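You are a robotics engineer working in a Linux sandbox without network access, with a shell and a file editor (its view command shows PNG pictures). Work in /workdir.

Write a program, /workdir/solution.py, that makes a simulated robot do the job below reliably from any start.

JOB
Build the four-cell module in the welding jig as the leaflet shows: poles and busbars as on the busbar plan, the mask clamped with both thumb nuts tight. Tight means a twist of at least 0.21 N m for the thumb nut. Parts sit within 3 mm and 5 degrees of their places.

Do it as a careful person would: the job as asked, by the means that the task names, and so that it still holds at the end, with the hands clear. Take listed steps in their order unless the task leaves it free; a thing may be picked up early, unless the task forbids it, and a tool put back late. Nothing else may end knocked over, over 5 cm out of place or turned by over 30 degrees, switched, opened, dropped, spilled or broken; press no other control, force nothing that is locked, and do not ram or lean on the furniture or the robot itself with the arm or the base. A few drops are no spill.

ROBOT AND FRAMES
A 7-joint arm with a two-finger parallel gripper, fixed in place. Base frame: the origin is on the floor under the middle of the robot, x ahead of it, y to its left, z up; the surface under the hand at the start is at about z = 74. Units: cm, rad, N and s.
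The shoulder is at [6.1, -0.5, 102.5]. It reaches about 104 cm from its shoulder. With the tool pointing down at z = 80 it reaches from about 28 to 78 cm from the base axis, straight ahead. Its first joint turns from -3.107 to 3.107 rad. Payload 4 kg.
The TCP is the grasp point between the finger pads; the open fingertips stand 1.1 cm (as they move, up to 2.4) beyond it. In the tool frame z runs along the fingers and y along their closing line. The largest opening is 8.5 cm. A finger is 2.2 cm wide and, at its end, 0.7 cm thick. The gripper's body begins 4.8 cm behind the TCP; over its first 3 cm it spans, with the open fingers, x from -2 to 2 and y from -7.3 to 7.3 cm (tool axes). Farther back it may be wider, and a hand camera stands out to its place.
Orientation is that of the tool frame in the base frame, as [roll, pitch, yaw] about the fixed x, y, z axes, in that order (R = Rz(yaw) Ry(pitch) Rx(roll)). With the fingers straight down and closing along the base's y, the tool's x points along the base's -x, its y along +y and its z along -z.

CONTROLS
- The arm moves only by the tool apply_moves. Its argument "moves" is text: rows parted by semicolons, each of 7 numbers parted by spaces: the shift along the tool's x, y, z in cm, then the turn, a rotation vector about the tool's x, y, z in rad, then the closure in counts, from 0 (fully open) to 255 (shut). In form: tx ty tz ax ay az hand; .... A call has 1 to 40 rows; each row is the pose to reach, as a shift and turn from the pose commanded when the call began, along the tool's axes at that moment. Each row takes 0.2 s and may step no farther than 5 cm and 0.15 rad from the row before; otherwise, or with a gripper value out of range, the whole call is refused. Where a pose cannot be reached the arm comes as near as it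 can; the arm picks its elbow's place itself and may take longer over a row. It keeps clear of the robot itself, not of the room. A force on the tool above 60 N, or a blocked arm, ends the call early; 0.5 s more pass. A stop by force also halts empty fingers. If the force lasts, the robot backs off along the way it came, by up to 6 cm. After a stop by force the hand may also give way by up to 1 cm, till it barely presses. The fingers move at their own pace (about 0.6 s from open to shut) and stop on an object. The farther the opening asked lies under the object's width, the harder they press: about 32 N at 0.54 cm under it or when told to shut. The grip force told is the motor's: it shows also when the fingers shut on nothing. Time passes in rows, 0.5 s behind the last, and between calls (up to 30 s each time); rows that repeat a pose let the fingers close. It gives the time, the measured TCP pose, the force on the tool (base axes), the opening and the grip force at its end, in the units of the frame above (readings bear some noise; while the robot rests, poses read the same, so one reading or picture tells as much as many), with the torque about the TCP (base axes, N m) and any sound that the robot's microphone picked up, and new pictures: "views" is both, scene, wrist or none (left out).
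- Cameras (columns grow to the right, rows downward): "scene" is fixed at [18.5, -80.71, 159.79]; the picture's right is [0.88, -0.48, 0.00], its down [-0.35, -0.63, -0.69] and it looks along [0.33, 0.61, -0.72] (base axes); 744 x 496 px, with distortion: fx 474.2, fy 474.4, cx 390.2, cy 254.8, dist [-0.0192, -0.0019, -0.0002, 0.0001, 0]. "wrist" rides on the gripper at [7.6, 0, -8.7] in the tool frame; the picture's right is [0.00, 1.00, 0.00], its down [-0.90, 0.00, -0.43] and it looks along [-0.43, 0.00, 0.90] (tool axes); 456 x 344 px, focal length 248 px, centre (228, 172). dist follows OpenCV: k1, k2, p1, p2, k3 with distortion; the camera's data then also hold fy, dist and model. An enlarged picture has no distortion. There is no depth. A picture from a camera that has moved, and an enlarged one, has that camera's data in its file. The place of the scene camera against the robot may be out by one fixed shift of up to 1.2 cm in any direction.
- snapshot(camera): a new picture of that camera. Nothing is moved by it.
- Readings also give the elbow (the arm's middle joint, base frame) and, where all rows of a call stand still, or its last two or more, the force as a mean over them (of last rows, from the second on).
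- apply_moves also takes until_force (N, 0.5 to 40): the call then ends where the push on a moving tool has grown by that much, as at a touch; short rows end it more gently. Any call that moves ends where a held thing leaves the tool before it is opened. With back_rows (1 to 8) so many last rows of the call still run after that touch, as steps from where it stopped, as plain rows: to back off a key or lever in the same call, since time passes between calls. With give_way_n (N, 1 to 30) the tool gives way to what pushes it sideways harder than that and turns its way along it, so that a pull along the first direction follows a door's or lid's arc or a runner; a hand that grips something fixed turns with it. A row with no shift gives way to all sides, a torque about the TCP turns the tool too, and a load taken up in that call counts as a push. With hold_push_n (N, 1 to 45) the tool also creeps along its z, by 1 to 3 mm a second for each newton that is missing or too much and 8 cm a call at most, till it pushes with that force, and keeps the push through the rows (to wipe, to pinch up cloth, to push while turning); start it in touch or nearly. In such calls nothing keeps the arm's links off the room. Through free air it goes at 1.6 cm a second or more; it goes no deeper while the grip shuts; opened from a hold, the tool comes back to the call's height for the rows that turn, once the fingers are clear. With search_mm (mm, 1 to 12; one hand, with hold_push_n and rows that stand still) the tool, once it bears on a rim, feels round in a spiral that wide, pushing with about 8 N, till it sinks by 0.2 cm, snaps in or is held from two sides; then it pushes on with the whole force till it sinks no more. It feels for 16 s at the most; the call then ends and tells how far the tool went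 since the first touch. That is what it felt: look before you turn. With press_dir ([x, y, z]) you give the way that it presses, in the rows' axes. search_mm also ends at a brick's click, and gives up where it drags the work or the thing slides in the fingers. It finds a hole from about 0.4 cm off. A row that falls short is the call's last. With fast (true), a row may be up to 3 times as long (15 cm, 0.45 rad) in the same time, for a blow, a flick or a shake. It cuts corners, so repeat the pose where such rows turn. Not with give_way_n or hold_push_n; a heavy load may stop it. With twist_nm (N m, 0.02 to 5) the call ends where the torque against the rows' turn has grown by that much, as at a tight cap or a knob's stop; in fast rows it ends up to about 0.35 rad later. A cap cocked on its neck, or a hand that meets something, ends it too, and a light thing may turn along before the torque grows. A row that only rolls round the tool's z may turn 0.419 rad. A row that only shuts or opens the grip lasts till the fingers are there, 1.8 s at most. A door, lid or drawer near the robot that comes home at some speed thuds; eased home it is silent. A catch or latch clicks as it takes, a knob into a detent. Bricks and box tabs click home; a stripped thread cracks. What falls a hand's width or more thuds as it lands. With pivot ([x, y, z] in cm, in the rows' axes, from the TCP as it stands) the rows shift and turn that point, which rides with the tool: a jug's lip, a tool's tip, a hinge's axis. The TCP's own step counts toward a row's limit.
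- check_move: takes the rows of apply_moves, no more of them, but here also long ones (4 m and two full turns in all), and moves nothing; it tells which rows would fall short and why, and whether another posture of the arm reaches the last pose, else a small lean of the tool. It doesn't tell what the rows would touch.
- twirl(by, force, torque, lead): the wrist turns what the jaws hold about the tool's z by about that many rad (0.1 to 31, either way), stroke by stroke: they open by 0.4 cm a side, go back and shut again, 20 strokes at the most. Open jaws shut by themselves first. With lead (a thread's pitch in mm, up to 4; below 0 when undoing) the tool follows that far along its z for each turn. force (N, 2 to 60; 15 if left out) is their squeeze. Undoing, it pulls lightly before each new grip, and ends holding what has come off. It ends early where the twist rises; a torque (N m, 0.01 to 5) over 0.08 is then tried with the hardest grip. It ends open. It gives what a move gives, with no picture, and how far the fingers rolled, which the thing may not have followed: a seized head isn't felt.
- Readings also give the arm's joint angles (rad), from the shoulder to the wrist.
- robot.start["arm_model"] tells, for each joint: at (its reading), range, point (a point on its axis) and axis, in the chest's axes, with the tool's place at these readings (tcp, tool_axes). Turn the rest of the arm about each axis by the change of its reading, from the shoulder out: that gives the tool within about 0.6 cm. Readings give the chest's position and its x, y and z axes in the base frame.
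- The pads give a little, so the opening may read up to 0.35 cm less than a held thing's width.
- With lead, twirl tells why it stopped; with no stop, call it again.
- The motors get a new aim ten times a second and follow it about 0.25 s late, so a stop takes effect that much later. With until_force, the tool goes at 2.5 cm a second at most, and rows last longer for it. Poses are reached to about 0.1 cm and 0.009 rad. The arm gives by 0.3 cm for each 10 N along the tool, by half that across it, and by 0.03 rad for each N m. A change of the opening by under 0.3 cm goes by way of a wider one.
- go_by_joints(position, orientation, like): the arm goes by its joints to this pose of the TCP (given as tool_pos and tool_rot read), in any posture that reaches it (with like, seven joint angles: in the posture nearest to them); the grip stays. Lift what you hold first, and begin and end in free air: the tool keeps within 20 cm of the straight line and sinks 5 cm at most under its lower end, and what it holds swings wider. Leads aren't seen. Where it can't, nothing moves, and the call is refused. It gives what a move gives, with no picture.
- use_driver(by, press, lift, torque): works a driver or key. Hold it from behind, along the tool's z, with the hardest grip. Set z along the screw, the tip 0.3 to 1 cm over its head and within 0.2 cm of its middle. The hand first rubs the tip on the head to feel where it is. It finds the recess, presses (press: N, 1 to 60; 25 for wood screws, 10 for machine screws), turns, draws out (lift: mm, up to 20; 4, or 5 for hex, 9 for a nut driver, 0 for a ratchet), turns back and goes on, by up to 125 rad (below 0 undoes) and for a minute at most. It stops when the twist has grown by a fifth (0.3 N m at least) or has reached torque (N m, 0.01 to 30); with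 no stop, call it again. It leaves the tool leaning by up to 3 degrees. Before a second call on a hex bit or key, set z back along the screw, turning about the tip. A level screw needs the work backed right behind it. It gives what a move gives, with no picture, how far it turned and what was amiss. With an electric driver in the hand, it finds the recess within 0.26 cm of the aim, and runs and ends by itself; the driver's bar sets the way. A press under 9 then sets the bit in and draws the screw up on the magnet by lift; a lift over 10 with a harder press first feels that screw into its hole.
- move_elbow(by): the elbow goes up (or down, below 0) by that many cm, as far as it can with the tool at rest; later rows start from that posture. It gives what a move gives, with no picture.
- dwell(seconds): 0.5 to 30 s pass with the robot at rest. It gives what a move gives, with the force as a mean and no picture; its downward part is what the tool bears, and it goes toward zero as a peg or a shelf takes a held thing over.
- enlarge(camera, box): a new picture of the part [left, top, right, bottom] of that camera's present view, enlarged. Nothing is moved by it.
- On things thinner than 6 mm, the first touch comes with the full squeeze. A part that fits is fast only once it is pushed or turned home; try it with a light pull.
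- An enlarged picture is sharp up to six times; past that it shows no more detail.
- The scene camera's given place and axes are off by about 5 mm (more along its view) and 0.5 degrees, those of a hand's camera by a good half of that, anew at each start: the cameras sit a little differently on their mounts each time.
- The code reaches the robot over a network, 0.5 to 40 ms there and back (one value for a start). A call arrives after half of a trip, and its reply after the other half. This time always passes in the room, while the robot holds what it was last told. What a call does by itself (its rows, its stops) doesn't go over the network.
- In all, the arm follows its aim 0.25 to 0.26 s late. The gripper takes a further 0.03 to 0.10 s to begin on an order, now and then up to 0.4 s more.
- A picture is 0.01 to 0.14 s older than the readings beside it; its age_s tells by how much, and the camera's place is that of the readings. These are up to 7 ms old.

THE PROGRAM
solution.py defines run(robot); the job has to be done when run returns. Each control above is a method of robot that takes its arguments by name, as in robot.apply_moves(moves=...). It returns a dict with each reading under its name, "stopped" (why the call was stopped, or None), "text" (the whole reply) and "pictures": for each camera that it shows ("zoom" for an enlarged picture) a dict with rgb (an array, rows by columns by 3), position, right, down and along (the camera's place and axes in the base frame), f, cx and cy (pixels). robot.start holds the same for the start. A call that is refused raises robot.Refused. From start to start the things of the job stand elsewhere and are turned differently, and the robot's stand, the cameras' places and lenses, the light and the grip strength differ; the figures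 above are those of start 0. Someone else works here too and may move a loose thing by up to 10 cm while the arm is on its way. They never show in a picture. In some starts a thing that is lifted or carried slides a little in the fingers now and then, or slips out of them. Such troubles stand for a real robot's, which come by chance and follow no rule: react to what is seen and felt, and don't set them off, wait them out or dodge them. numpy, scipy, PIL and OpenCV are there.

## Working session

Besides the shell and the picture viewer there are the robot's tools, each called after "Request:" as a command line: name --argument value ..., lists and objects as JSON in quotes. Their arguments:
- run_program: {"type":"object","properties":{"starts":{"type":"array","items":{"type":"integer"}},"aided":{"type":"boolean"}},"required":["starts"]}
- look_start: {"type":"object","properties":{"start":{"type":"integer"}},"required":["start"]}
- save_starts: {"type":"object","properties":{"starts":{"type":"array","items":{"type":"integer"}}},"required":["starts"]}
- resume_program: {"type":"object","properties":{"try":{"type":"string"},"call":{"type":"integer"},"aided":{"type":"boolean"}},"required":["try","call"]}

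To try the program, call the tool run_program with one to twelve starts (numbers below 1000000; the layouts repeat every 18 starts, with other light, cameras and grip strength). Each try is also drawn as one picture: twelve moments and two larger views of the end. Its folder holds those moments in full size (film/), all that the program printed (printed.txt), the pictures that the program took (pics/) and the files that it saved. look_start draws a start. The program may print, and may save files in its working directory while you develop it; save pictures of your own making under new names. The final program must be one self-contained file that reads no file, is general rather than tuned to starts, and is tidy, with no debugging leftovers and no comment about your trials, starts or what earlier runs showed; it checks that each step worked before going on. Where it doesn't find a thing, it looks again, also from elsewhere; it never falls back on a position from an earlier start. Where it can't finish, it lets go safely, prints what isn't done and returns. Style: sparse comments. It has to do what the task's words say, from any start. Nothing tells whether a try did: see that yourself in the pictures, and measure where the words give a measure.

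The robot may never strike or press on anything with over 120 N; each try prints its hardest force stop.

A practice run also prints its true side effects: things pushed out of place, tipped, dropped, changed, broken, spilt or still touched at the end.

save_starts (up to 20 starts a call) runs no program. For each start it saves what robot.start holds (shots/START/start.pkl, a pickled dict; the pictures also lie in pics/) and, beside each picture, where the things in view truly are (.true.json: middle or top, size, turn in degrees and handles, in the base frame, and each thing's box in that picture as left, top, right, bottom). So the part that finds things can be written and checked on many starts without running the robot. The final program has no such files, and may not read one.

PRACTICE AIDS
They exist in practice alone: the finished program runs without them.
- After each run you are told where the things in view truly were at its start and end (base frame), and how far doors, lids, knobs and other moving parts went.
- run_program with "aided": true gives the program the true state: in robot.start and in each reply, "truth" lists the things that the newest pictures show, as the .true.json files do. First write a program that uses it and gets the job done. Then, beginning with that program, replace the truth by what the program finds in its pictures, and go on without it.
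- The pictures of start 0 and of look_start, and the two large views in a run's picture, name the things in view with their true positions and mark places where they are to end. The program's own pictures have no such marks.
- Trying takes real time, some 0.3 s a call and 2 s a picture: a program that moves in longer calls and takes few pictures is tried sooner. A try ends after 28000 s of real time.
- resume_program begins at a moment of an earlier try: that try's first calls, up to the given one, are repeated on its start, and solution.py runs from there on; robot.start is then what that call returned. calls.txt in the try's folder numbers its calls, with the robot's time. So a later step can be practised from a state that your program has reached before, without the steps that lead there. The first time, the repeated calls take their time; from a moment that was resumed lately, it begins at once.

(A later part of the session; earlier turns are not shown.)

```bash
cd /workdir/dev; cat g_move.py i_handle.py
```

```text
# ---------------------------------------------------------------- moving about and looking

CRUISE, BERTH = 19.0, 3.5


class Mover:
    """Takes the hand across the table, clear of what stands there, and keeps the bench up to date."""

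    def __init__(self, robot):
        self.robot, self.arm, self.bench = robot, Arm(robot), Bench()
        self.held = self.leads = None
        self.setbacks = 0

    def room(self, poses, opening, held=None, but=None, cap=3.0):
        """The gap that the hand and what it holds leave at each of the poses."""
        scene = self.bench.scene(but)
        gaps = clearance(hand_shape(opening, True), poses, scene, cap)
        return gaps if held is None else np.minimum(gaps, clearance(held.shape, poses @ held.T, scene, cap))

    def way_up(self, T, opening, held=None, but=None):
        """A path from T to the height at which the hand crosses the table, or None."""
        low = lowest(hand_shape(opening, True), T)
        if held is not None:
            low = min(low, lowest(held.shape, T @ held.T))
        rise = self.bench.ground + CRUISE - low
        if rise <= 0:
            return [T]
        inward = -self.arm.outward(T[:3, 3])
        ways = [[rise * EZ]] + [[min(first, rise) * EZ, rise * EZ + back * inward]
                                for back in (4, 8, 13, 18) for first in (12, 7, 3, 0.5)]
        ways.insert(5, [rise * T[:3, 2] / min(T[2, 2], -0.5)])
        ways += [[rise * EZ + back * inward] for back in (6, 12, -6)]
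        best, best_gap = None, -0.15
        for way in ways:
            path = [T] + [shifted(T, shift) for shift in way]
            if all(self.arm.reaches(P) for P in path[1:]):
                poses = dense(path)
                gaps = self.room(poses, opening, held, but)
                wanted = np.minimum(gaps[0] + 0.08 * np.arange(len(poses)), 1.2)
                if np.all(gaps >= wanted - 0.05):
                    return path
                if gaps.min() - min(gaps[0], 0.3) > best_gap:
                    best, best_gap = path, gaps.min() - min(gaps[0], 0.3)
        return best

    def check_hold(self):
        held = self.held
        if held is not None and (self.arm.width < 0.6 * held.reading - 0.05 or "left" in (self.arm.reply["stopped"] or "")):
            self.held = None
            raise Trouble("the %s slipped out of the fingers" % held.shape.name, apply(self.arm.aim @ held.T, held.shape.middle))

    def go(self, path, speed=3.5, **options):
        """Follows a path; anything but the touch that was asked for is trouble."""
        done = self.arm.follow(path, speed, **options)
        self.check_hold()
        if not done and not options:
            reason = self.arm.reply["stopped"]
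            if reason:
                self.arm.follow([T for T in self.arm.trail[::-1] if gap(T, self.arm.aim)[0] < 8], 1.0)
            raise Trouble("the arm was stopped: %s" % (reason or "out of reach"))
        return done

    def untwist(self):
        """Lifts the hand well clear, as far as the joints allow, and restores the arm's usual posture."""
        arm, ground = self.arm, self.bench.ground
        up = self.way_up(arm.aim, arm.width, self.held) or [arm.aim]
        arm.follow(up + [shifted(up[-1], 6 * EZ)] * arm.reaches(shifted(up[-1], 6 * EZ)))
        out = unit(arm.outward(arm.aim[:3, 3]) * [1, 0.5, 0] + 0.5 * EX)
        arm.untwist(arm.shoulder * [1, 1, 0] + 42 * out + (ground + 42) * EZ)
        self.check_hold()

    def crossing(self, up, down, bows, wanted):
        """The route from one path to the end of another, by the first bow that leaves the wanted gap, and its gap."""
        arm, routes = self.arm, []
        spin = arm.present_spin()
        spin += wrap(arm.spin(up[-1]) - spin)
        for bow in bows:
            path = arm.arc(up[-1], down[-1], spin, arm.spin(down[-1]), bow)
            least = self.room(np.array(path), arm.width, self.held, cap=wanted).min()
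            routes.append((up[1:] + path + down[-2::-1], least - 2 * (not all(map(arm.reaches, path[:-1])))))
            if routes[-1][1] >= wanted:
                break
        return max(routes, key=lambda route: round(route[1], 1))

    def until_clear(self, path):
        """The beginning of a path, up to where the hand and what it holds are well clear of everything."""
        poses = dense(path)
        clear = self.room(poses, self.arm.width, self.held, cap=BERTH + 1) > BERTH + 0.3
        return list(poses[:np.argmax(clear) + 1]) if clear.any() else path

    def side_way(self, T):
        """A level route to T that takes the held part round the taller things and not over them; or None."""
        arm = self.arm
        start = shifted(arm.aim, 2 * EZ)
        xs, ys = (range(min(0, int(end)) - 17, max(0, int(end)) + 18) for end in (start - T)[:2, 3])
        poses = np.array([T] + [shifted(T, [x, y, 0]) for x in xs for y in ys if x or y])
        gaps = self.room(poses, arm.width, self.held)
        inset = self.bench.inset((poses @ self.held.T)[:, :2, 3])
        free = np.array([fine and arm.allows(P, 0.5) for P, fine in zip(poses, (gaps > 1.2) & (inset > 4))])
        if not free[0]:
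            return None
        costs = (1 + (3 - gaps) ** 3 + 0.1 * np.maximum(20 - inset, 0))[free]
        poses, lengths = poses[free], cdist(*[poses[free, :3, 3]] * 2)
        onward = dijkstra(lengths * (lengths < 2.3) * costs, indices=0, return_predecessors=True)[1]
        entries = [k for k in np.argsort(np.linalg.norm((poses - start)[:, :2, 3], axis=1) + costs) if onward[k] >= 0]
        for k in entries[:300:10]:
            path = [start] + arm.arc(start, poses[k], arm.present_spin(), arm.spin(poses[k]))
            if all(map(arm.reaches, path)) and self.room(dense(path), arm.width, self.held).min() > 1:
                while k:
                    k = onward[k]
                    path.append(poses[k])
                return path
        return None

    def travel(self, T, low=False):
        """Crosses the table to T; low, by a direct way if there is one, so that what is held has less far to fall."""
        arm = self.arm
        if arm.twisted():
            self.untwist()
        # A separator bounces far when it falls from a height.
        path = low and self.held.shape is SEPARATOR and self.side_way(T)
        if path:
            self.go(path, 1.5)
            return
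        up, down = (self.way_up(P, arm.width, self.held) for P in (arm.aim, T))
        if down is None:
            raise Trouble("there is no free way to the place")
        up, least, wanted = up or [arm.aim, backed(arm.aim, 10)], 0, BERTH
        if low:
            ends = self.until_clear(up), self.until_clear(down)
            wanted = np.clip(self.room(ends[1][-1][None], arm.width, self.held, cap=9)[0] - 0.3, 2.2, BERTH)
            path, least = self.crossing(*ends, ((0, 0), (0, 3), (0, 6), (0, 10)), wanted)
        if least < wanted:
            path, least = self.crossing(up, down, ((0, 0), (0, 4), (-6, 2), (-6, 8), (6, 4), (-14, 6), (-14, 14)), 1.8)
        if least < -1.7:
            raise Trouble("there is no free way across the table")
        self.go(path, 3.5 if self.held is None or self.held.firm else 1.5)

    def picture(self, target=None, radius=None):
        """The wrist camera's whole view, or the part of it round a point."""
        if target is None:
            return View(self.robot.snapshot(camera="wrist")["pictures"]["wrist"], self.arm.width)
        whole = self.robot.start["pictures"]["wrist"]
        size = np.array(whole["rgb"].shape[1::-1])
        local = apply(inv(self.arm.measured() @ CAMERA_MOUNT @ View.fix), target)
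        half = np.clip(radius / local[2] * whole["f"] / size[1], 1 / 12, 0.5) * size
        centre = np.clip(local[:2] / local[2] * whole["f"] + size / 2, half, size - half)
        box = np.round(np.r_[centre - half, centre + half]).astype(int).tolist()
        return View(self.robot.enlarge(camera="wrist", box=box)["pictures"]["zoom"], self.arm.width)

    def viewpoint(self, target, distance, spin, slant=(0, 0)):
        """A tool pose from which the camera looks at the target; slant leans the tool outward and to the left."""
        out = self.arm.outward(target)
        for farther, more in itertools.product((0, 5, 10), (0, 0.2, -0.2, 0.4, 0.6)):
            z = unit(-EZ + (slant[0] + more) * out + slant[1] * np.cross(EZ, out))
            T = self.arm.with_spin(target - 18 * z, z, spin)
            T = shifted(T, target - apply(T @ CAMERA_MOUNT, (distance + farther) * unit([0, -0.12, 1])))
            if self.arm.allows(T, 0.5) and self.room(T[None], MAX_OPENING)[0] > 2.5 and self.way_up(T, MAX_OPENING):
                return T
        return None

    def look_round(self, target, distance, stations, shots):
        """Pictures from several sides; a station is (spin, slant) and a shot is (point, radius)."""
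        if abs(stations[0][0] - self.arm.present_spin()) > abs(stations[-1][0] - self.arm.present_spin()):
            stations = stations[::-1]
        views = []
        for spin, slant in stations:
            T = self.viewpoint(target, distance, spin, slant)
            if T is not None:
                self.travel(T)
                self.arm.rest()
                views += [self.picture(*shot) for shot in shots]
        return views

    def survey(self, radius=46, turn=0.0):
        """Pictures of the whole table, in two sweeps that look opposite ways."""
        arm = self.arm
        sweeps = [[(angle, PI / 2 + turn) for angle in (1.0, 0.6, 0.15, -0.3, -0.75)],
                  [(angle, -PI / 2 + turn) for angle in (-1.15, -0.7, -0.25, 0.2, 0.65)]]
        views = []
        for angle, spin in sum(sweeps[::-1] if arm.present_spin() < 0 else sweeps, []):
            centre = np.r_[arm.shoulder[:2], self.bench.ground + 39]
            poses = np.array([arm.with_spin(centre + radius * heading(share * angle), -EZ, spin) for share in (1, 0.85, 0.7)])
            self.travel(poses[np.argmax(np.minimum(self.room(poses, MAX_OPENING), 1))])
            views.append(self.picture())
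        return views

    def calibrate(self, overview):
        """Fixes the jig's place and the camera's seat on the hand from close views of the jig."""
        bench = self.bench
        middle = apply(bench.jig.T, [-0.5, 0, 4])
        stations = [(-2.2, (0.3, 0)), (-1.3, (0, 0.4)), (-0.4, (-0.15, -0.3)), (0.4, (0.45, 0)), (1.3, (0, -0.4)),
                    (2.2, (0, 0.25))]
        views = self.look_round(middle, 29, stations, [(middle, 12)])
        bench.align([bench.jig, bench.tray, bench.rack], views + overview, (1.2, 0.7, 0.4, 0.2, 0.12, 0.1),
                    LEVEL + [0, 0, 0.3, 0, 0, 0], 0.54)
        if min(bench.tray.score, bench.rack.score) < 0.3:
            raise Trouble("the tray or the rack is not clearly in sight")
        bench.table.T[2, 3] = bench.jig.T[2, 3] - 1.2
        bench.tray.T[2, 3] = bench.rack.T[2, 3] = bench.ground + 0.8

    def look_again(self, place, distance=30, reach=28):
        """Looks at a part of the table from all round, forgets what has gone and finds what is missing."""
        bench = self.bench
        self.arm.set_opening(MAX_OPENING)
        middle = np.r_[place[:2], bench.ground + 4]
        stations = [(-2.2, (0.3, 0)), (-0.8, (0, 0.25)), (0.8, (0, -0.25)), (2.2, (0.1, 0))]
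        views = self.look_round(middle, distance, stations, [(), (middle, 10)])
        if not views:
            return
        whole, close = views[::2], views[1::2]
        bench.review_signs(whole)
        for body in [body for body in bench.loose if np.linalg.norm((body.middle - middle)[:2]) < 16]:
            bench.review(close if body.shape in SMALL else whole, [body])
        for tumbled in (False, True):
            bench.find_parts([shape for shape in STOCK if shape not in SMALL], whole, middle, 14, tumbled, 4)
            bench.find_parts(SMALL, close, middle, 14, tumbled, 4)
            if reach > 14:
                bench.find_parts(STOCK, whole, middle, reach, tumbled, 4)

    def search_table(self):
        """Looks for missing parts all over the table, from high up."""
        bench = self.bench
        self.arm.set_opening(MAX_OPENING)
        views = self.survey(52, 0.5)
        bench.review_signs(views)
        bench.review(views, [body for body in bench.loose if body.shape not in SMALL])
        for tumbled in (False, True):
            bench.find_parts(STOCK, views, tumbled=tumbled, beyond=4)

    def hunt(self, shape):
        """Looks for a lost part where it was last seen, where it is kept, from high up, and patch by patch."""
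        bench = self.bench
        if not self.leads:
            seen = [doubt.middle for doubt in bench.doubts if doubt.shape is shape]
            patches = [patch for step in (20, 17) for patch in bench.places(step, beyond=-4)]
            self.leads = iter(seen[:-3:-1] + [bench.holder(shape).middle, None] + patches)
        for place in self.leads:
            if place is None:
                self.search_table()
            else:
                self.look_again(place, 26, 14)
            if any(body.shape is shape for body in bench.loose):
                return

    def take_stock(self):
        bench = self.bench
        self.arm.set_opening(MAX_OPENING)
        views = self.survey(turn=0.2 * self.setbacks)
        bench.find_fixtures(views)
        bench.find_parts([CELL, PLATE], views)
        self.calibrate(views)
        bench.find_parts([COVER, MASK, NUT], views)
        for holder, place, shapes in ((bench.rack, [6, -5, 5], [SEPARATOR]), (bench.tray, [-6.5, 0, 0.7], BUSBARS)):
            middle = apply(holder.T, place)
            close = self.look_round(middle, 27, [(-1.4, (0, 0)), (0.1, (0.25, 0)), (1.5, (0, 0))], [(middle, 13)])
            bench.find_parts(shapes, close, middle, 13)
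        bench.find_parts([CELL, PLATE, COVER, MASK], views, tumbled=True)
        for holder in (bench.rack, bench.tray):
            if holder in map(bench.holder, bench.lacking(STOCK)):
                self.look_again(holder.middle)
        if bench.lacking(STOCK):
            self.search_table()


# ---------------------------------------------------------------- picking up and setting down

SQUARE_HOLD = np.array([0.3, 0.03, 0.1, 0.004, 0.1, 0.004])
SKEW_HOLD = np.array([0.4, 0.2, 0.4, 0.15, 0.15, 0.02])
LIFT = 2.6


class Held(Body):
    """A part in the fingers, with the pose in which it was gripped, the opening then and the place it came from."""

    def __init__(self, shape, grip, arm):
        super().__init__(shape, inv(grip.T), True)
        self.gripped = self.anchor = self.T
        self.width, self.reading, self.source = grip.width, arm.width, arm.measured() @ self.T
        self.square = np.abs(self.T[1, :3]).max() > 0.998 or shape is NUT
        self.firm = self.square and np.linalg.norm(self.middle) < 6

    def likelihood(self, body, view):
        """A fit's score, less what speaks against it: parts slide downward, and seldom swing."""
        pads = (tip_reach(self.width) - 0.5) * EZ
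        slide = apply(body.T @ inv(self.gripped), pads) - pads
        astray = np.linalg.norm(np.cross(slide, view.tool[2, :3])) + max(slide @ view.tool[2, :3], 0)
        short = overhang(view.tool @ body.T, view) if self.shape is PLATE and self.gripped[2, 2] < -0.9 else 0
        return (body.score - max(0.13, 0.8 / self.shape.radius) * astray - 0.3 * gap(body.T, self.gripped)[1]
                - 0.2 * (not between_pads(self.shape, body.T, self.width)[0]) - 0.25 * short)


class Handler(Planner):
    """Picks parts up and sets them down."""

    def approach(self, T):
        """Goes straight to a pose nearby if that way is free."""
        poses = dense([self.arm.aim, T])
        gaps = self.room(poses, self.arm.width, self.held)
        turn = abs(self.arm.spin(T) - self.arm.present_spin())
        if gap(poses[0], T)[0] < 20 and turn < 0.8 and gaps.min() > min(gaps[0], gaps[-1], 1) - 0.1:
            self.go([T], 2.5)
        else:
            self.travel(T)

    def expect(self, body, views):
        if not self.bench.confirm(body, views):
            raise Trouble("the %s is no longer where it was" % body.shape.name, body.middle)

    def look_from_afar(self, body, pick):
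        """Makes sure from a safe height that the body and the tall things round it are still in their places."""
        arm = self.arm
        T = backed(body.T @ pick.grip.T, pick.run)
        far = [P for P in (backed(T, d) for d in (11, 8, 5, 2)) if arm.reaches(P) and self.way_up(P, MAX_OPENING)
               and self.room(P[None], MAX_OPENING)[0] > 1]
        if not far:
            far = [self.viewpoint(body.middle, 26, np.clip(arm.spin(T), -2.3, 2.3)), self.way_up(T, pick.opening)[-1]]
        shot, spin = (body.middle, body.shape.radius + 1.5), arm.spin(T)
        views = []
        if edge_on(body.shape, pick.grip.width):
            views = self.look_round(body.middle, 25, [(spin - np.copysign(1.3, spin), (0, 0))], [shot])
        self.travel(next(P for P in far if P is not None))
        arm.rest()
        tall = [other for other in self.bench.loose if other is not body and other.shape in (CELL, PLATE)
                and np.linalg.norm(other.middle - body.middle) < 22 and not self.setbacks]
        views.append(self.picture(*shot))
        self.expect(body, views)
        whole = [self.picture()] if tall else []
        for other in tall:
            if self.bench.exposure(other, whole) > 0.7:
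                self.expect(other, whole)
        return views

    def close_on(self, body, pick, views):
        """Looks once more from close by, puts the fingers round the body and shuts them."""
        arm = self.arm
        arm.set_opening(pick.opening)
        self.approach(backed(body.T @ pick.grip.T, pick.run))
        arm.rest()
        close = [self.picture(body.middle, body.shape.radius + 0.5)]
        if not edge_on(body.shape, pick.grip.width):
            self.expect(body, close)
        self.bench.confirm(body, close + views)
        T = body.T @ pick.grip.T
        if gap(arm.aim, T)[1] > 0.2:
            raise Trouble("the %s lies otherwise than it seemed" % body.shape.name)
        self.go([backed(T, pick.run - 0.3), T], 0.5, until_force=8)
        if gap(arm.aim, T)[0] > 0.45:
            self.go([backed(arm.aim, pick.run)], 1.0)
            raise Trouble("the fingers met something beside the %s" % body.shape.name, body.middle)
        floor = min(supports(body.middle, self.bench.fixtures))
        flat = body.shape in (SEPARATOR, COVER) + BUSBARS and apply(body.T, body.shape.blocks[0, :3])[2] < floor + 0.4
        if flat and pick.grip.width > 4:
            # So thin an edge is only caught with the fingertips right on what the part lies on.
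            arm.set_opening(min(pick.opening, pick.grip.width + 0.9))
            self.go([shifted(arm.aim, -0.8 * EZ)], 0.12, until_force=3)
        arm.set_opening(pick.grip.width - pick.squeeze)
        if arm.width > pick.grip.width + 0.3:
            arm.rest(1.0)
        width = arm.width
        if not (0.1 if pick.grip.rough else pick.grip.width - 0.45) <= width <= pick.grip.width + 0.45:
            arm.set_opening(pick.opening)
            self.go([backed(arm.aim, pick.run)], 1.0)
            raise Trouble("the grip on the %s is %.1f cm wide" % (body.shape.name, width), body.middle)

    def take(self, body, seats):
        """Grips the body and lifts it. Returns where it is to go and whether that is its seat."""
        arm = self.arm
        pick = self.plan(body, seats)[0]
        try:
            views = self.look_from_afar(body, pick)
            pick, goal, final = self.plan(body, seats)
            self.close_on(body, pick, views)
        except Trouble:
            self.failed.append(body.T @ pick.grip.T)
            raise
        self.bench.loose.remove(body)
        self.held = Held(body.shape, pick.grip, arm)
        if not self.go([shifted(arm.aim, LIFT * EZ)], 0.5, until_force=20):
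            self.bench.loose.append(self.let_go())
            raise Trouble("the %s does not come free" % body.shape.name, body.middle)
        return goal, final

    def measure_hold(self, anew=False):
        """Finds the part's pose between the fingers; anew, it also allows for its having slid."""
        held, arm = self.held, self.arm
        arm.rest()
        self.check_hold()
        radius = min(held.shape.radius, 9) + (1.5 if anew else 0.6)
        view = self.picture(apply(arm.aim @ held.T, held.shape.middle), radius)
        slack, scene = SQUARE_HOLD if held.square else SKEW_HOLD, self.bench.scene()
        before, worth = held.T, functools.partial(held.likelihood, view=view)
        fit([held], [view], scene, (0.5, 0.25, 0.1), slack, [held.anchor])
        poses = slid_poses(held.shape, held.gripped, view, held.square) if anew or worth(held) < 0.62 else []
        others = [Body(held.shape, T, True) for T in poses + [held.gripped]]
        for other in others:
            fit([other], [view], scene, (0.4, 0.2, 0.1), slack * [1, 1, 3, 1, 1, 1])
        best = max(others, key=worth)
        if worth(best) > worth(held) + 0.05:
            held.T, held.anchor, held.score = best.T, best.T, best.score
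        if held.score < 0.4:
            held.T = before
            arm.rest()
            self.check_hold()
            raise Trouble("the %s is not seen in the fingers" % held.shape.name, arm.aim[:3, 3])
        return view

    def let_go(self, run=4.0):
        """Opens the fingers and backs away from the part, which is returned as it then stands."""
        arm, held = self.arm, self.held
        body = Body(held.shape, arm.measured() @ held.T)
        poses = np.array([backed(arm.aim, d) for d in (0.3, 1, 2, 3)])
        openings = [min(held.width + spare, MAX_OPENING) for spare in (1.6, 1.1, 0.7)]
        self.held = None
        arm.set_opening(max(openings, key=lambda opening: round(min(self.room(poses, opening).min(), 0.2), 2)))
        if run:
            self.go([backed(arm.aim, run)], 0.8)
        return body

    def set_down(self, place, low=True):
        """Lowers the held part till it, or else a fingertip, touches what it is to rest on."""
        held = self.held
        floor = max(supports(apply(place, held.shape.middle), self.bench.fixtures))
        if lean(place @ inv(held.T)) > 2:
            return self.lay_over(place)
        self.travel(shifted(place, 4 * EZ) @ inv(held.T), low)
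        try:
            self.measure_hold(True)
        except Trouble:
            if self.held is None:
                raise
        T = place @ inv(held.T)
        if not self.arm.reaches(T) or lean(T) > MAX_LEAN + 0.2:
            T = self.arm.aim
        T = shifted(T, (floor - min(lowest(held.shape, T @ held.T), lowest(hand_shape(held.width, True), T))) * EZ)
        if self.go([shifted(T, 2 * EZ), shifted(T, 0.6 * EZ)], 0.5, until_force=8):
            self.go([shifted(T, -0.6 * EZ)], 0.12, until_force=3)
        body = self.let_go(5)
        body.T = self.settled(body.shape, body.T)
        self.bench.loose.append(body)

    def lay_over(self, place):
        """Lets the loosely held mask hang, stands it on its far end and lays it over to the other side."""
        held, arm, ground = self.held, self.arm, self.bench.ground
        grip = Grip(inv(held.T), held.width)
        end = np.array([np.copysign(MASK.high[0], -grip.T[0, 3]), 0, 1.6])
        self.go([shifted(arm.aim, (HANG - LIFT) * EZ)], 0.8)
        held.T = inv(swung(grip, 1.0).T)
        T = place @ swung(grip, SWING).T
        T = shifted(T, np.r_[apply(place, end)[:2], ground] - apply(T @ held.T, end))
        self.travel(shifted(T, 4 * EZ))
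        self.go([shifted(T, -3 * EZ)], 0.25, until_force=4)
        spoke = apply(arm.aim, (tip_reach(held.width) - 0.8) * EZ) - [*apply(place, end)[:2], ground]
        length, away = np.linalg.norm(spoke), -np.sign(end[0]) * place[:3, 0]
        slopes = np.linspace(np.arcsin(spoke[2] / length), 0.18, 12)[1:]
        self.go([shifted(arm.aim, length * (np.cos(slope) * away + np.sin(slope) * EZ) - spoke) for slope in slopes], 0.5)
        self.go([shifted(arm.aim, -3 * EZ)], 0.15, until_force=5)
        self.let_go(5)
        self.bench.loose.append(Body(MASK, place))

    def slide_clear(self, body):
        """Draws a part that cannot be gripped to a barer place, with the fingertips on its face, if there is a way."""
        arm, found = self.arm, self.plan_slide(body)
        if found is None:
            return False
        T, shift = found
        arm.set_opening(0)
        self.travel(shifted(T, 2 * EZ))
        self.go([shifted(T, -0.8 * EZ)], 0.2, until_force=3)
        self.go([shifted(arm.aim, shift)], 0.5, hold_push_n=7, press_dir=(-arm.aim[2, :3]).tolist())
        arm.aim = arm.measured()
        self.go([shifted(arm.aim, 3 * EZ)], 0.8, until_force=20)
        body.T = shifted(body.T, shift)
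        self.look_again(body.middle)
        return True

    def put_aside(self):
        """Leaves the held part on a bare place of the table."""
        held = self.held
        body, grip = Body(held.shape, self.arm.aim @ held.T), Grip(inv(held.T), held.width)
        for rest, margin in itertools.product(rests(held.shape), MARGINS):
            if can_leave(held.shape, grip, rest):
                place = self.resting_place(body, grip, self.resting_poses(body, rest, margin), margin, set())
                if place is not None:
                    return self.set_down(place, low=False)
        spots = self.free_spots(body, MARGINS[1])
        if not len(spots):
            raise Trouble("there is no place to put the %s down" % held.shape.name)
        T = self.arm.with_spin(spots[0], -EZ, 0)
        self.set_down(shifted(T @ held.T, (T[2, 3] - min(lowest(held.shape, T @ held.T), T[2, 3] - 2.5)) * EZ), low=False)
```

```bash
cd /workdir/dev; cat h_plan.py
```

```text
# ---------------------------------------------------------------- choosing a grip

Grip = collections.namedtuple("Grip", "T width rough", defaults=[False])
Pick = collections.namedtuple("Pick", "grip opening run merit squeeze", defaults=[MAX_OPENING])

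# The grip in which a part is fitted: the fingertips' height on it, the closing direction and the width.
FITTING = {CELL: (7.6, EY, 5.4), PLATE: (7.6, EY, 6.2), SEPARATOR: (7.6, EX, 0.3), COVER: (-0.15, EY, 5.4),
           MASK: (0.8, EY, 5.4), NUT: (0.3, EY, 2.72), LINK: (0.12, EY, 1.8), RED_BAR: (0.12, EY, 1.8),
           BLACK_BAR: (0.12, EY, 1.8)}
NUT_HEAD = 1.14 * EZ
MAX_LEAN, EASY_LEAN = 1.1, 1.0
# How far a part that is set down keeps from other things: by choice, and at a pinch.
MARGINS = (2.0, 0.9)
# A separator that has fallen over is leant between two ribs of the rack, where its top can be gripped. These are
# the gaps between them: x, y and half the width.
RIB_GAPS = [(6, 6, 0.73), (6, -7, 1.2), (6, -3.2, 1.2), (6, 3.5, 1.27)] + [(-6, y, 0.58) for y in (-5, 0, 5)]
UPENDED = pose(SEPARATOR.high[2] * EZ, INVERTED)


def make_grip(tip, approach, closing, width):
    return Grip(pose(tip - tip_reach(width) * approach, axes(approach, closing)), width)


@functools.cache
def fitting_grips(shape):
    height, closing, width = FITTING[shape]
    turns = np.arange(0, 2 * PI - 0.01, PI / 12 if shape is NUT else PI)
    shifts = (0, 1.5, -1.5, 3, -3) if shape in (COVER, MASK) else (0,)
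    slants = (0, 0.2, -0.2, 0.4, -0.4) if shape in (PLATE, COVER, MASK) else (0,)
    heights = (height, 0) if shape is COVER else (height,)
    return [make_grip(np.array([x, 0, z + 1.1 * abs(slant)]) + 1.5 * slant * EX * (shape is PLATE),
                      np.sin(slant) * EX - np.cos(slant) * EZ, rot(turn * EZ) @ closing, width)
            for turn, x, z, slant in itertools.product(turns, shifts, heights, slants)]


# A separator that lies flat is taken by its long edges, with the fingertips level with its underside.
FACE_GRIPS = [make_grip(height * EZ + (0.15 - 1.1 * abs(np.sin(slant))) * face, np.cos(slant) * face + np.sin(slant) * EZ, side, 6.2)
              for face in (EX, -EX) for side in (EY, -EY) for slant in np.arange(-5, 6) * 0.19 for height in (2.9, 4.9, 6.9)]


@functools.cache
def turning_grips(shape):
    """Grips from all sides, for a part that has to be set down anew before it can be fitted."""
    size = shape.high - shape.low
    if shape is NUT:
        holds = [(heading(angle), size[0], NUT_HEAD) for angle in np.arange(0, PI, PI / 12)]
        holds.append((EZ, size[2], 0.84 * EZ))
    elif shape in BUSBARS:
        holds = [(EX, size[0], 0.1 * EZ), (EY, size[1], 0.45 * EZ), (EZ, size[2], 0.55 * EZ)]
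        holds += [(EY, size[1], np.array([x, 0, 0.1])) for x in (0.6, -0.6)]
    elif shape in (COVER, MASK):
        holds = [(EY, size[1], np.array([x, 0, shape.blocks[0, 2]])) for x in (0, 3, -3, 6, -6)]
    else:
        holds = [(axis, axis @ size, height * EZ) for axis in (EX, EY) for height in (8.6, 7.0, 5.5, 3.5)]
    if shape is SEPARATOR:
        holds += [(EX, size[0], np.array([0, y, z])) for y in (2.2, -2.2) for z in np.linspace(0.9, 8.9, 5)]
        holds += [(axis, axis @ size, 1.2 * EZ) for axis in (EX, EY)]
    grips = FACE_GRIPS * (shape is SEPARATOR)
    for (closing, width, centre), side, beyond in itertools.product(holds, (1, -1), (1.2, 0.7, 0.2, -0.1, -0.5)):
        for angle in np.arange(0, 2 * PI - 0.01, PI / 16):
            approach = rot(angle * closing) @ (EX if closing[2] else -EZ)
            if shape is SEPARATOR and abs(approach[0] * (centre - shape.middle)[2]) > 2.2:
                continue
            if beyond > -0.2 or np.abs(approach).max() < 0.9 and shape.radius > 5:
                grips.append(make_grip(centre + beyond * approach, approach, side * closing, width))
    if shape in BUSBARS:
        for y, slant, side in itertools.product((0, 0.5, -0.5, 0.9, -0.9), np.arange(-5, 6) * PI / 16, (1, -1)):
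            tip = np.array([0, y, 0.27 + 1.1 * abs(np.sin(slant))])
            if y * np.sign(slant) > 1.1 * abs(np.sin(slant)) - 0.75:
                grips.append(make_grip(tip, np.sin(slant) * EY - np.cos(slant) * EZ, side * EX, 0.89))
    return [grip for grip in grips if between_pads(shape, inv(grip.T), grip.width, 0.25)[0]
            and not (edge_on(shape, grip.width) and lowest(shape, inv(grip.T)) < -2)]


@functools.cache
def skew_grips(shape):
    """Grips on two opposite edges of a part that lies flat and is too far off for the hand to stand square."""
    if shape is SEPARATOR:
        return []
    centre, half = shape.blocks[0, :3], shape.blocks[0, 3:6]
    along, through = (EX, EZ) if shape in (COVER, MASK) else (EZ, EX)
    grips = []
    for skew, slant, shift, face in itertools.product((0.12, -0.12, 0.2, -0.2, 0.27, -0.27, 0.34, -0.34),
                                                      np.arange(-3, 4) * 0.2, np.arange(-2, 3) * 0.25, (1, -1)):
        closing, inward = (rot(skew * along) @ axis for axis in (EY, face * through))
        edge = np.sign(closing) * half * (1 - along)
        upper = -edge * np.sign(face * through @ edge) @ inward
        for bite, side in itertools.product((0.9, 0.5), (1, -1)):
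            width = 2 * edge @ closing - max(-2 * upper - bite, 0) * np.tan(abs(skew))
            tip = centre + shift * half * along + (upper + bite - 1.1 * abs(np.sin(slant))) * inward
            grips.append(make_grip(tip, np.cos(slant) * inward + np.sin(slant) * along, side * closing, width))
    return grips


@functools.cache
def rough_grips(shape):
    """Grips at any angle round a small part, which turns as the fingers shut on it."""
    grips = []
    for (_, closing, approach), beyond in itertools.product(Rotation.random(2500, 0).as_matrix(), (0.9, 0.5, 0.2)):
        width = 2.9 if shape is NUT else np.ptp(shape.corners @ closing)
        grips.append(make_grip(shape.middle + beyond * approach, approach, closing, width)._replace(rough=True))
    return grips


def rests(shape):
    """The ways in which a part may be left on the table, the most useful first."""
    if shape is SEPARATOR:
        # Left aslant on one edge, a separator sinks onto its face as the fingers withdraw.
        return [ON_FACE, ON_FACE.T] + [rot(slant * EY) @ rot(k * PI / 2 * EX) for k in (1, -1, 0, 2) for slant in (0.7, -0.7)]
    if shape in (CELL, PLATE):
        return [UPRIGHT, ON_FACE, ON_FACE.T, ON_EDGE, ON_EDGE.T]
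    if shape in BUSBARS:
        # Left aslant on one end, a busbar settles flat.
        return [rot(slant * EY) for slant in (0, 0.6, -0.6, 1.0, -1.0)] + [ON_EDGE, ON_EDGE.T]
    return [UPRIGHT, INVERTED] if shape is MASK else [UPRIGHT, ON_EDGE, ON_EDGE.T]


def can_leave(shape, grip, rest, most=MAX_LEAN):
    """Whether a part in this grip can be left on the table that way up, with the hand leaning by no more than most."""
    P, fall = pose(rotation=rest), 0.9 if shape in BUSBARS else 0.3
    return lean(P @ grip.T) < most and lowest(hand_shape(grip.width, True), P @ grip.T) > lowest(shape, P) - fall


@functools.cache
def righting_grips(shape, upness):
    """The grips in which a part can be left more nearly upright than it is."""
    better = [rest for rest in rests(shape) if rest[2, 2] > upness + 0.05]
    return [grip for grip in turning_grips(shape) if any(can_leave(shape, grip, rest, EASY_LEAN) for rest in better)]


# A mask that lies upside down is lifted by one end till it hangs, and then swings between the pads by so much.
END_GRIPS = [make_grip(np.array([x, 0, 1.82]), EZ, side, 5.4) for x in (9, -9) for side in (EY, -EY)]
HANG, SWING = 24.0, 2.3


def swung(grip, angle):
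    """What an end grip becomes when the mask's far end swings away from the hand."""
    pivot = apply(grip.T, (tip_reach(grip.width) - 0.4) * EZ)
    return Grip(turned(grip.T, angle * unit(np.cross(pivot[0] * EX, grip.T[:3, 2])), pivot), grip.width)


class Planner(Mover):
    """Decides how a part is gripped and where it is carried to."""

    def __init__(self, robot):
        super().__init__(robot)
        self.failed, self.goals, self.leanings = [], [], {}

    def rated(self, body, grip):
        """The pick with this grip on the body where it is, or None."""
        T = body.T @ grip.T
        if lean(T) > MAX_LEAN or not self.arm.allows(T, 0.3) or self.room(T[None], grip.width, but=body)[0] < -0.08:
            return None
        if body.shape is not NUT and clearance(hand_shape(grip.width + 0.15, True), T, [body])[0] < 0:
            return None
        depth = tip_reach(grip.width) - lowest(body.shape, inv(grip.T))
        run = min(depth, 4.5) + 1.2
        poses = np.array([backed(T, d) for d in np.arange(0.25, run + 0.5, 0.75)])
        options = []
        for spare in (2.2, 1.5, 1.0, 0.6):
            opening = min(grip.width + spare, MAX_OPENING)
            options.append((min(self.room(poses, opening, but=body).min(), (opening - grip.width) / 2), opening))
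        play, opening = max(options, key=lambda option: round(option[0], 1))
        if play < 0.05 or not self.arm.reaches(poses[-1]):
            return None
        off_centre = np.linalg.norm(apply(inv(grip.T), body.shape.middle)[:2])
        bite, skew = min(depth, 2.5), np.arccos(min(np.abs(grip.T[:3, 1]).max(), 1))
        if body.shape is NUT:
            # The round head is lost as soon as its widest line slides off the pads.
            reserve = tip_reach(grip.width) - apply(inv(grip.T), NUT_HEAD)[2] + 0.54 * np.abs(grip.T[2, 1:3]).sum()
            bite, skew = 3 * min(reserve, 1.3) - 1.5, 0
        failures = sum(np.dot(gap(T, other), (1, 5)) < 3 for other in self.failed)
        return Pick(grip, opening, run, 2 * min(play, 0.7) + 0.5 * bite - 0.12 * off_centre - 3 * skew
                    - 0.1 * abs(self.arm.spin(T)) - lean(T) ** 2 - 0.6 * failures)

    def picks(self, body, grips):
        """The picks that these grips allow; setbacks shuffle their merits, so that another one gets tried."""
        luck = np.random.default_rng(self.setbacks).normal(size=len(grips)) * 0.12 * min(self.setbacks, 2.5)
        picks = [(self.rated(body, grip), bonus) for grip, bonus in zip(grips, luck)]
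        return [pick._replace(merit=pick.merit + bonus) for pick, bonus in picks if pick is not None]

    def feasible(self, body, pick):
        T = body.T @ pick.grip.T
        return (self.way_up(backed(T, pick.run), pick.opening) is not None
                and self.way_up(T, pick.grip.width, Body(body.shape, inv(pick.grip.T)), body) is not None)

    def leads_on(self, body, P):
        """Whether the body, if it were left at P, could be gripped to be fitted or to be turned a better way up."""
        P = self.settled(body.shape, P)
        if P[2, 2] > (0.5 if body.shape is SEPARATOR else 0.9):
            grips = (grip for grip in fitting_grips(body.shape) if lean(P @ grip.T) < MAX_LEAN
                     and (not self.goals or any(self.seat_merit(seat, grip, body) is not None for seat in self.goals)))
        elif body.shape is MASK:
            grips = END_GRIPS
        elif body.shape is SEPARATOR:
            grips = (grip for grip in FACE_GRIPS if lean(P @ grip.T) < EASY_LEAN and self.place_to_lean(body, grip) is not None)
        else:
            grips = [grip for grip in righting_grips(body.shape, round(P[2, 2], 1)) if lean(P @ grip.T) < EASY_LEAN]
        T, body.T = body.T, P
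        picks = (self.rated(body, grip) for grip in grips)
        result = any(pick is not None and self.feasible(body, pick)
                     and (grips is not END_GRIPS or self.place_to_lay(body, pick, MARGINS[1]) is not None) for pick in picks)
        body.T = T
        return result

    def free_spots(self, body, margin):
        """Bare places on the table within easy reach, the roomiest first; the smaller the margin, the more."""
        bench = self.bench
        places = bench.places(1 + margin)
        places = places[bench.inset(places) > 2 + 3 * margin]
        reach = np.linalg.norm(places - self.arm.shoulder[:2], axis=1)
        points = np.column_stack([places, np.full(len(places), bench.ground + 0.4)])
        others = [other for other in bench.scene(body) if other is not bench.table]
        free = clearance(DOT, placed(DOT, points, UPRIGHT), others, 10)
        score = free - 0.25 * np.maximum(np.abs(reach - 51) - 7, 0) - 0.08 * np.linalg.norm(points - body.middle, axis=1)
        score -= 0.4 * np.maximum(places[:, 1] - bench.border[:, 1].max() + 22, 0)
        score[(free < 2 + margin) | (reach > 68) | (reach < 28)] = -np.inf
        spots = []
        while len(spots) < 32 / margin ** 2 and np.isfinite(score.max()):
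            spots.append(points[np.argmax(score)] - 0.4 * EZ)
            score[np.linalg.norm(points - spots[-1], axis=1) < 4 * margin] = -np.inf
        return np.reshape(spots, (-1, 3))

    def resting_poses(self, body, rest, margin):
        """The poses in which the body could lie on the table that way up, the best placed first."""
        shape, bench, spots = body.shape, self.bench, self.free_spots(body, margin)
        yaws = Rotation.from_rotvec(np.arange(0, 2 * PI, PI / 8)[:, None] * EZ).as_matrix()
        poses = placed(shape, np.repeat(spots, len(yaws), 0), np.tile(yaws @ rest, (len(spots), 1, 1)))
        poses[:, 2, 3] = bench.ground - lowest(shape, pose(rotation=rest))
        corners = shape.corners @ poses[:, :2, :3].transpose(0, 2, 1) + poses[:, None, :2, 3]
        inset = bench.inset(corners.reshape(-1, 2)).reshape(-1, 8).min(1)
        others = [other for other in bench.scene(body) if other is not bench.table]
        return poses[(inset > 1.5 * margin) & (clearance(shape, poses, others) > margin)]

    def resting_place(self, body, grip, poses, margin, dead_ends):
        """The best of these poses in which the part can be left from this grip, or None.

        Poses that lead nowhere are noted in the set dead_ends; with None for it, any pose will do.
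        """
        bench, arm, held = self.bench, self.arm, Body(body.shape, inv(grip.T))
        if not len(poses):
            return None
        others = [other for other in bench.scene(body) if other is not bench.table]
        hand = hand_shape(min(grip.width + 1.5, MAX_OPENING), True)
        for distance in (0, 1.5, 3, 5):
            poses = poses[clearance(hand, poses @ backed(grip.T, distance), others, 2) > 0.75 * margin]
        options = [(2 * rank / len(poses) + 0.2 * abs(arm.spin(T)) + arm.outward(P[:3, 3]) @ (P[:3, 2] - T[:3, 2]), rank)
                   for rank, (P, T) in enumerate(zip(poses, poses @ grip.T)) if arm.allows(T, margin)]
        for P in (poses[rank] for _, rank in sorted(options)[:60]):
            if P.tobytes() not in (dead_ends or ()) and self.way_up(shifted(P @ grip.T, 0.4 * EZ), grip.width, held, body):
                if dead_ends is None or self.leads_on(body, P):
                    return P
                dead_ends.add(P.tobytes())
        return None

    def place_to_lay(self, body, pick, margin):
        """Where the mask, hanging by one end from this grip, can be laid over to lie the right way up; or None."""
        if not self.feasible(body, pick) or not self.arm.reaches(shifted(body.T @ pick.grip.T, HANG * EZ)):
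            return None
        grip = swung(pick.grip, SWING)
        poses = self.resting_poses(body, UPRIGHT, margin)
        tools = [pose(apply(P, -0.5 * grip.T[0, 3] * EX), (P @ grip.T)[:3, :3]) for P in poses]
        fine = [all(self.arm.allows(shifted(T, height * EZ), 1) for height in (HANG - 5, HANG + CRUISE)) for T in tools]
        return self.resting_place(body, grip, poses[np.array(fine, bool)], margin, set())

    def leaning_poses(self):
        """The poses in which a separator is put between two ribs of the rack, each with the one in which it then rests."""
        for (x, y, half), side in itertools.product(RIB_GAPS, (1, -1)):
            slant = np.arctan2(2 * half - 0.24, RIB_TOP)
            start, end = (self.bench.rack.T @ pose([x, y - side * (half - 0.12 - 1.7 * steeper), 0.1],
                                                   rot(side * (steeper - slant) * EX) @ QUARTER) for steeper in (0.2, 0))
            if self.arm.reaches(end @ fitting_grips(SEPARATOR)[0].T, 1):
                yield from ((P, end) for P in (start, start @ HALF_TURN, start @ UPENDED, start @ UPENDED @ HALF_TURN))

    def place_to_lean(self, body, grip):
        """Where else in the rack a separator in this grip can be leant, or None."""
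        key = grip.T.tobytes()
        if key not in self.leanings:
            poses = np.reshape([P for P, end in self.leaning_poses() if lean(P @ grip.T) < MAX_LEAN
                                and np.linalg.norm(apply(end, SEPARATOR.middle) - body.middle) > 1], (-1, 4, 4))
            poses = poses[clearance(SEPARATOR, poses, [other for other in self.bench.loose if other is not body]) > 1]
            self.leanings[key] = self.resting_place(body, grip, poses, MARGINS[1], set())
        return self.leanings[key]

    def settled(self, shape, P):
        """The pose that a part takes when it is let go at P, just above what it is to rest on."""
        if shape in BUSBARS and P[2, 2] > 0.4:
            P = levelled(P)
        if shape is SEPARATOR:
            for start, end in self.leaning_poses():
                if np.dot(gap(P, start), (1, 5)) < 2.5:
                    return end
            foot = min(apply(P, shape.corners), key=lambda corner: corner[2])
            P = turned(P, aligning(P[:3, 0] * np.copysign(1, P[2, 0]), EZ), foot)
        return shifted(P, (self.bench.ground - lowest(shape, P)) * EZ)

    def shift(self, body, picks, rest, dead_ends):
        """The best of the picks in which the body can be left that way up, and the place for it; or None."""
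        ranked = sorted((lean(pose(rotation=rest) @ pick.grip.T) ** 2 - pick.merit, i) for i, pick in enumerate(picks)
                        if can_leave(body.shape, pick.grip, rest))
        options = [(cost - 0.25 * margin, i, margin) for margin in MARGINS for cost, i in ranked[:int(30 * margin)]]
        poses = functools.cache(functools.partial(self.resting_poses, body, rest))
        for _, i, margin in sorted(options):
            if self.feasible(body, picks[i]):
                place = self.resting_place(body, picks[i].grip, poses(margin), margin, dead_ends)
                if place is not None:
                    return picks[i], place
        return None

    def seat_merit(self, seat, grip, body):
        """How well a seat suits a grip: the camera sees most from the side of the jig's middle. None if not at all."""
        T = seat @ grip.T
        if not self.arm.allows(T) or lean(T) > MAX_LEAN or self.room(T[None], grip.width, but=body)[0] < -0.2:
            return None
        toward = (self.bench.jig.T[:3, 3] - T[:3, 3]) @ T[:3, 0]
        return np.clip(0.1 * toward, -0.6, 0.6) - 2 * max(abs(self.arm.spin(T)) - 2.0, 0) - 5 * lean(T)

    def plan(self, body, seats):
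        """How to take the body: the pick, and the seat or else the resting place that it is carried to."""
        self.goals, self.leanings = seats, {}
        options = [(pick, seat, self.seat_merit(seat, pick.grip, body))
                   for pick in self.picks(body, fitting_grips(body.shape)) for seat in seats]
        options = [(pick.merit + merit_, pick, seat) for pick, seat, merit_ in options if merit_ is not None]
        for _, pick, seat in sorted(options, key=lambda option: -option[0])[:40]:
            if self.feasible(body, pick):
                return pick, seat, True
        if body.shape is MASK and body.T[2, 2] < -0.99 and lowest(MASK, body.T) < self.bench.ground + 0.4:
            for margin, pick in itertools.product(MARGINS, self.picks(body, END_GRIPS)):
                place = self.place_to_lay(body, pick, margin)
                if place is not None:
                    return pick._replace(squeeze=0.25), place, False
        # Failing a direct way, it is left any better way up, or moved to a bare place just as it lies.
        better = [rest for rest in rests(body.shape) if rest[2, 2] > body.T[2, 2] + 0.3]
        if body.shape is SEPARATOR:
            better = rests(SEPARATOR) * self.bench.in_the_way(body)
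        for grips in (turning_grips, rough_grips if body.shape in SMALL else skew_grips):
            picks = self.picks(body, grips(body.shape))
            for pick in sorted(picks, key=lambda pick: -pick.merit) if body.shape is SEPARATOR else ():
                place = self.place_to_lean(body, pick.grip)
                if place is not None and self.feasible(body, pick):
                    return pick, place, False
            for ways, choosy in ((rests(body.shape), True), (better, False), ([body.T[:3, :3]], True)):
                for rest in ways:
                    found = self.shift(body, picks, rest, set() if choosy else None)
                    if found:
                        return *found, False
        raise Trouble("the %s cannot be gripped where it is" % body.shape.name, body.middle)

    def grippable(self, body, seats):
        try:
            return bool(self.plan(body, seats))
        except Trouble:
            return False

    def slides(self, body, normal):
        """The shifts by which the body could be slid to a bare place, or after setbacks to any; the best first."""
        bench, shape, random = self.bench, body.shape, np.random.default_rng(self.setbacks)
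        others = [other for other in bench.scene(body) if other is not bench.table]
        flat = turned(body.T, aligning(normal, EZ), body.middle)
        flat = shifted(flat, (bench.ground - lowest(shape, flat)) * EZ)
        options = []
        for length, angle in itertools.product((4, 7, 11, 15, 19), np.arange(0, 2 * PI - 0.01, PI / 8)):
            shift, lifted = length * heading(angle), shifted(body.T, 0.15 * EZ)
            gaps, end = clearance(shape, dense([lifted, shifted(lifted, shift)]), others), (body.middle + shift)[:2]
            free = clearance(shape, shifted(flat, shift), others, 4)[0]
            stretch = max(abs(np.linalg.norm(end - self.arm.shoulder[:2]) - 48) - 14, 0)
            if gaps.min() > min(gaps[0], 0) - 0.1 and bench.inset(end[None])[0] > shape.radius + 2 and stretch < 9:
                if free > 1 or self.setbacks > 1:
                    options.append((0.2 * stretch + (0.1 * length - free if free > 1 else random.uniform(3, 5)), shift))
        shifts = [shift for _, shift in sorted(options, key=lambda option: option[0])[:20]]
        return sorted(shifts, key=lambda shift: not self.leads_on(body, shifted(flat, shift)))

    def plan_slide(self, body):
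        """For a large part that lies on its face: the pose in which the shut fingers press on it, and the shift."""
        arm, shape = self.arm, body.shape
        size = shape.high - shape.low
        thin, short, long = (body.T[:3, k] * size[k] for k in np.argsort(size))
        thin *= np.sign(thin[2])
        if shape in SMALL or unit(thin)[2] < 0.7:
            return None
        spots = [thin / 2 + a * short + b * long for a in (0, 0.25, -0.25) for b in (0, 0.3, -0.3)]
        for shift in self.slides(body, unit(thin)):
            options = []
            for spot, tilt, way, spin in itertools.product(spots, (0.01, 0.3, 0.7), (arm.outward(body.middle), -unit(shift)),
                                                           np.arange(-3, 4) * 0.78):
                T = arm.with_spin(body.middle + spot, unit(tilt * way - EZ), spin)
                T = shifted(backed(T, tip_reach(0)), np.abs(T[2, :2]) @ (1.1, 0.7) * EZ)
                options.append((2 * tilt + 0.1 * abs(spin) + 0.3 * np.linalg.norm(spot) - 0.2 * spot @ unit(shift), T))
            poses = np.array([T for _, T in sorted(options, key=lambda option: option[0])])
            for share in np.linspace(0, 1, 8):
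                poses = poses[self.room(pose(share * shift + 0.6 * EZ) @ poses, 0, but=body) > 0.5]
            for T in poses:
                ends = [shifted(T, share * shift + 2 * EZ) for share in (0, 1)]
                if all(arm.allows(P, 1) and self.way_up(P, 0, but=body) for P in ends):
                    return T, shift
        return None
```

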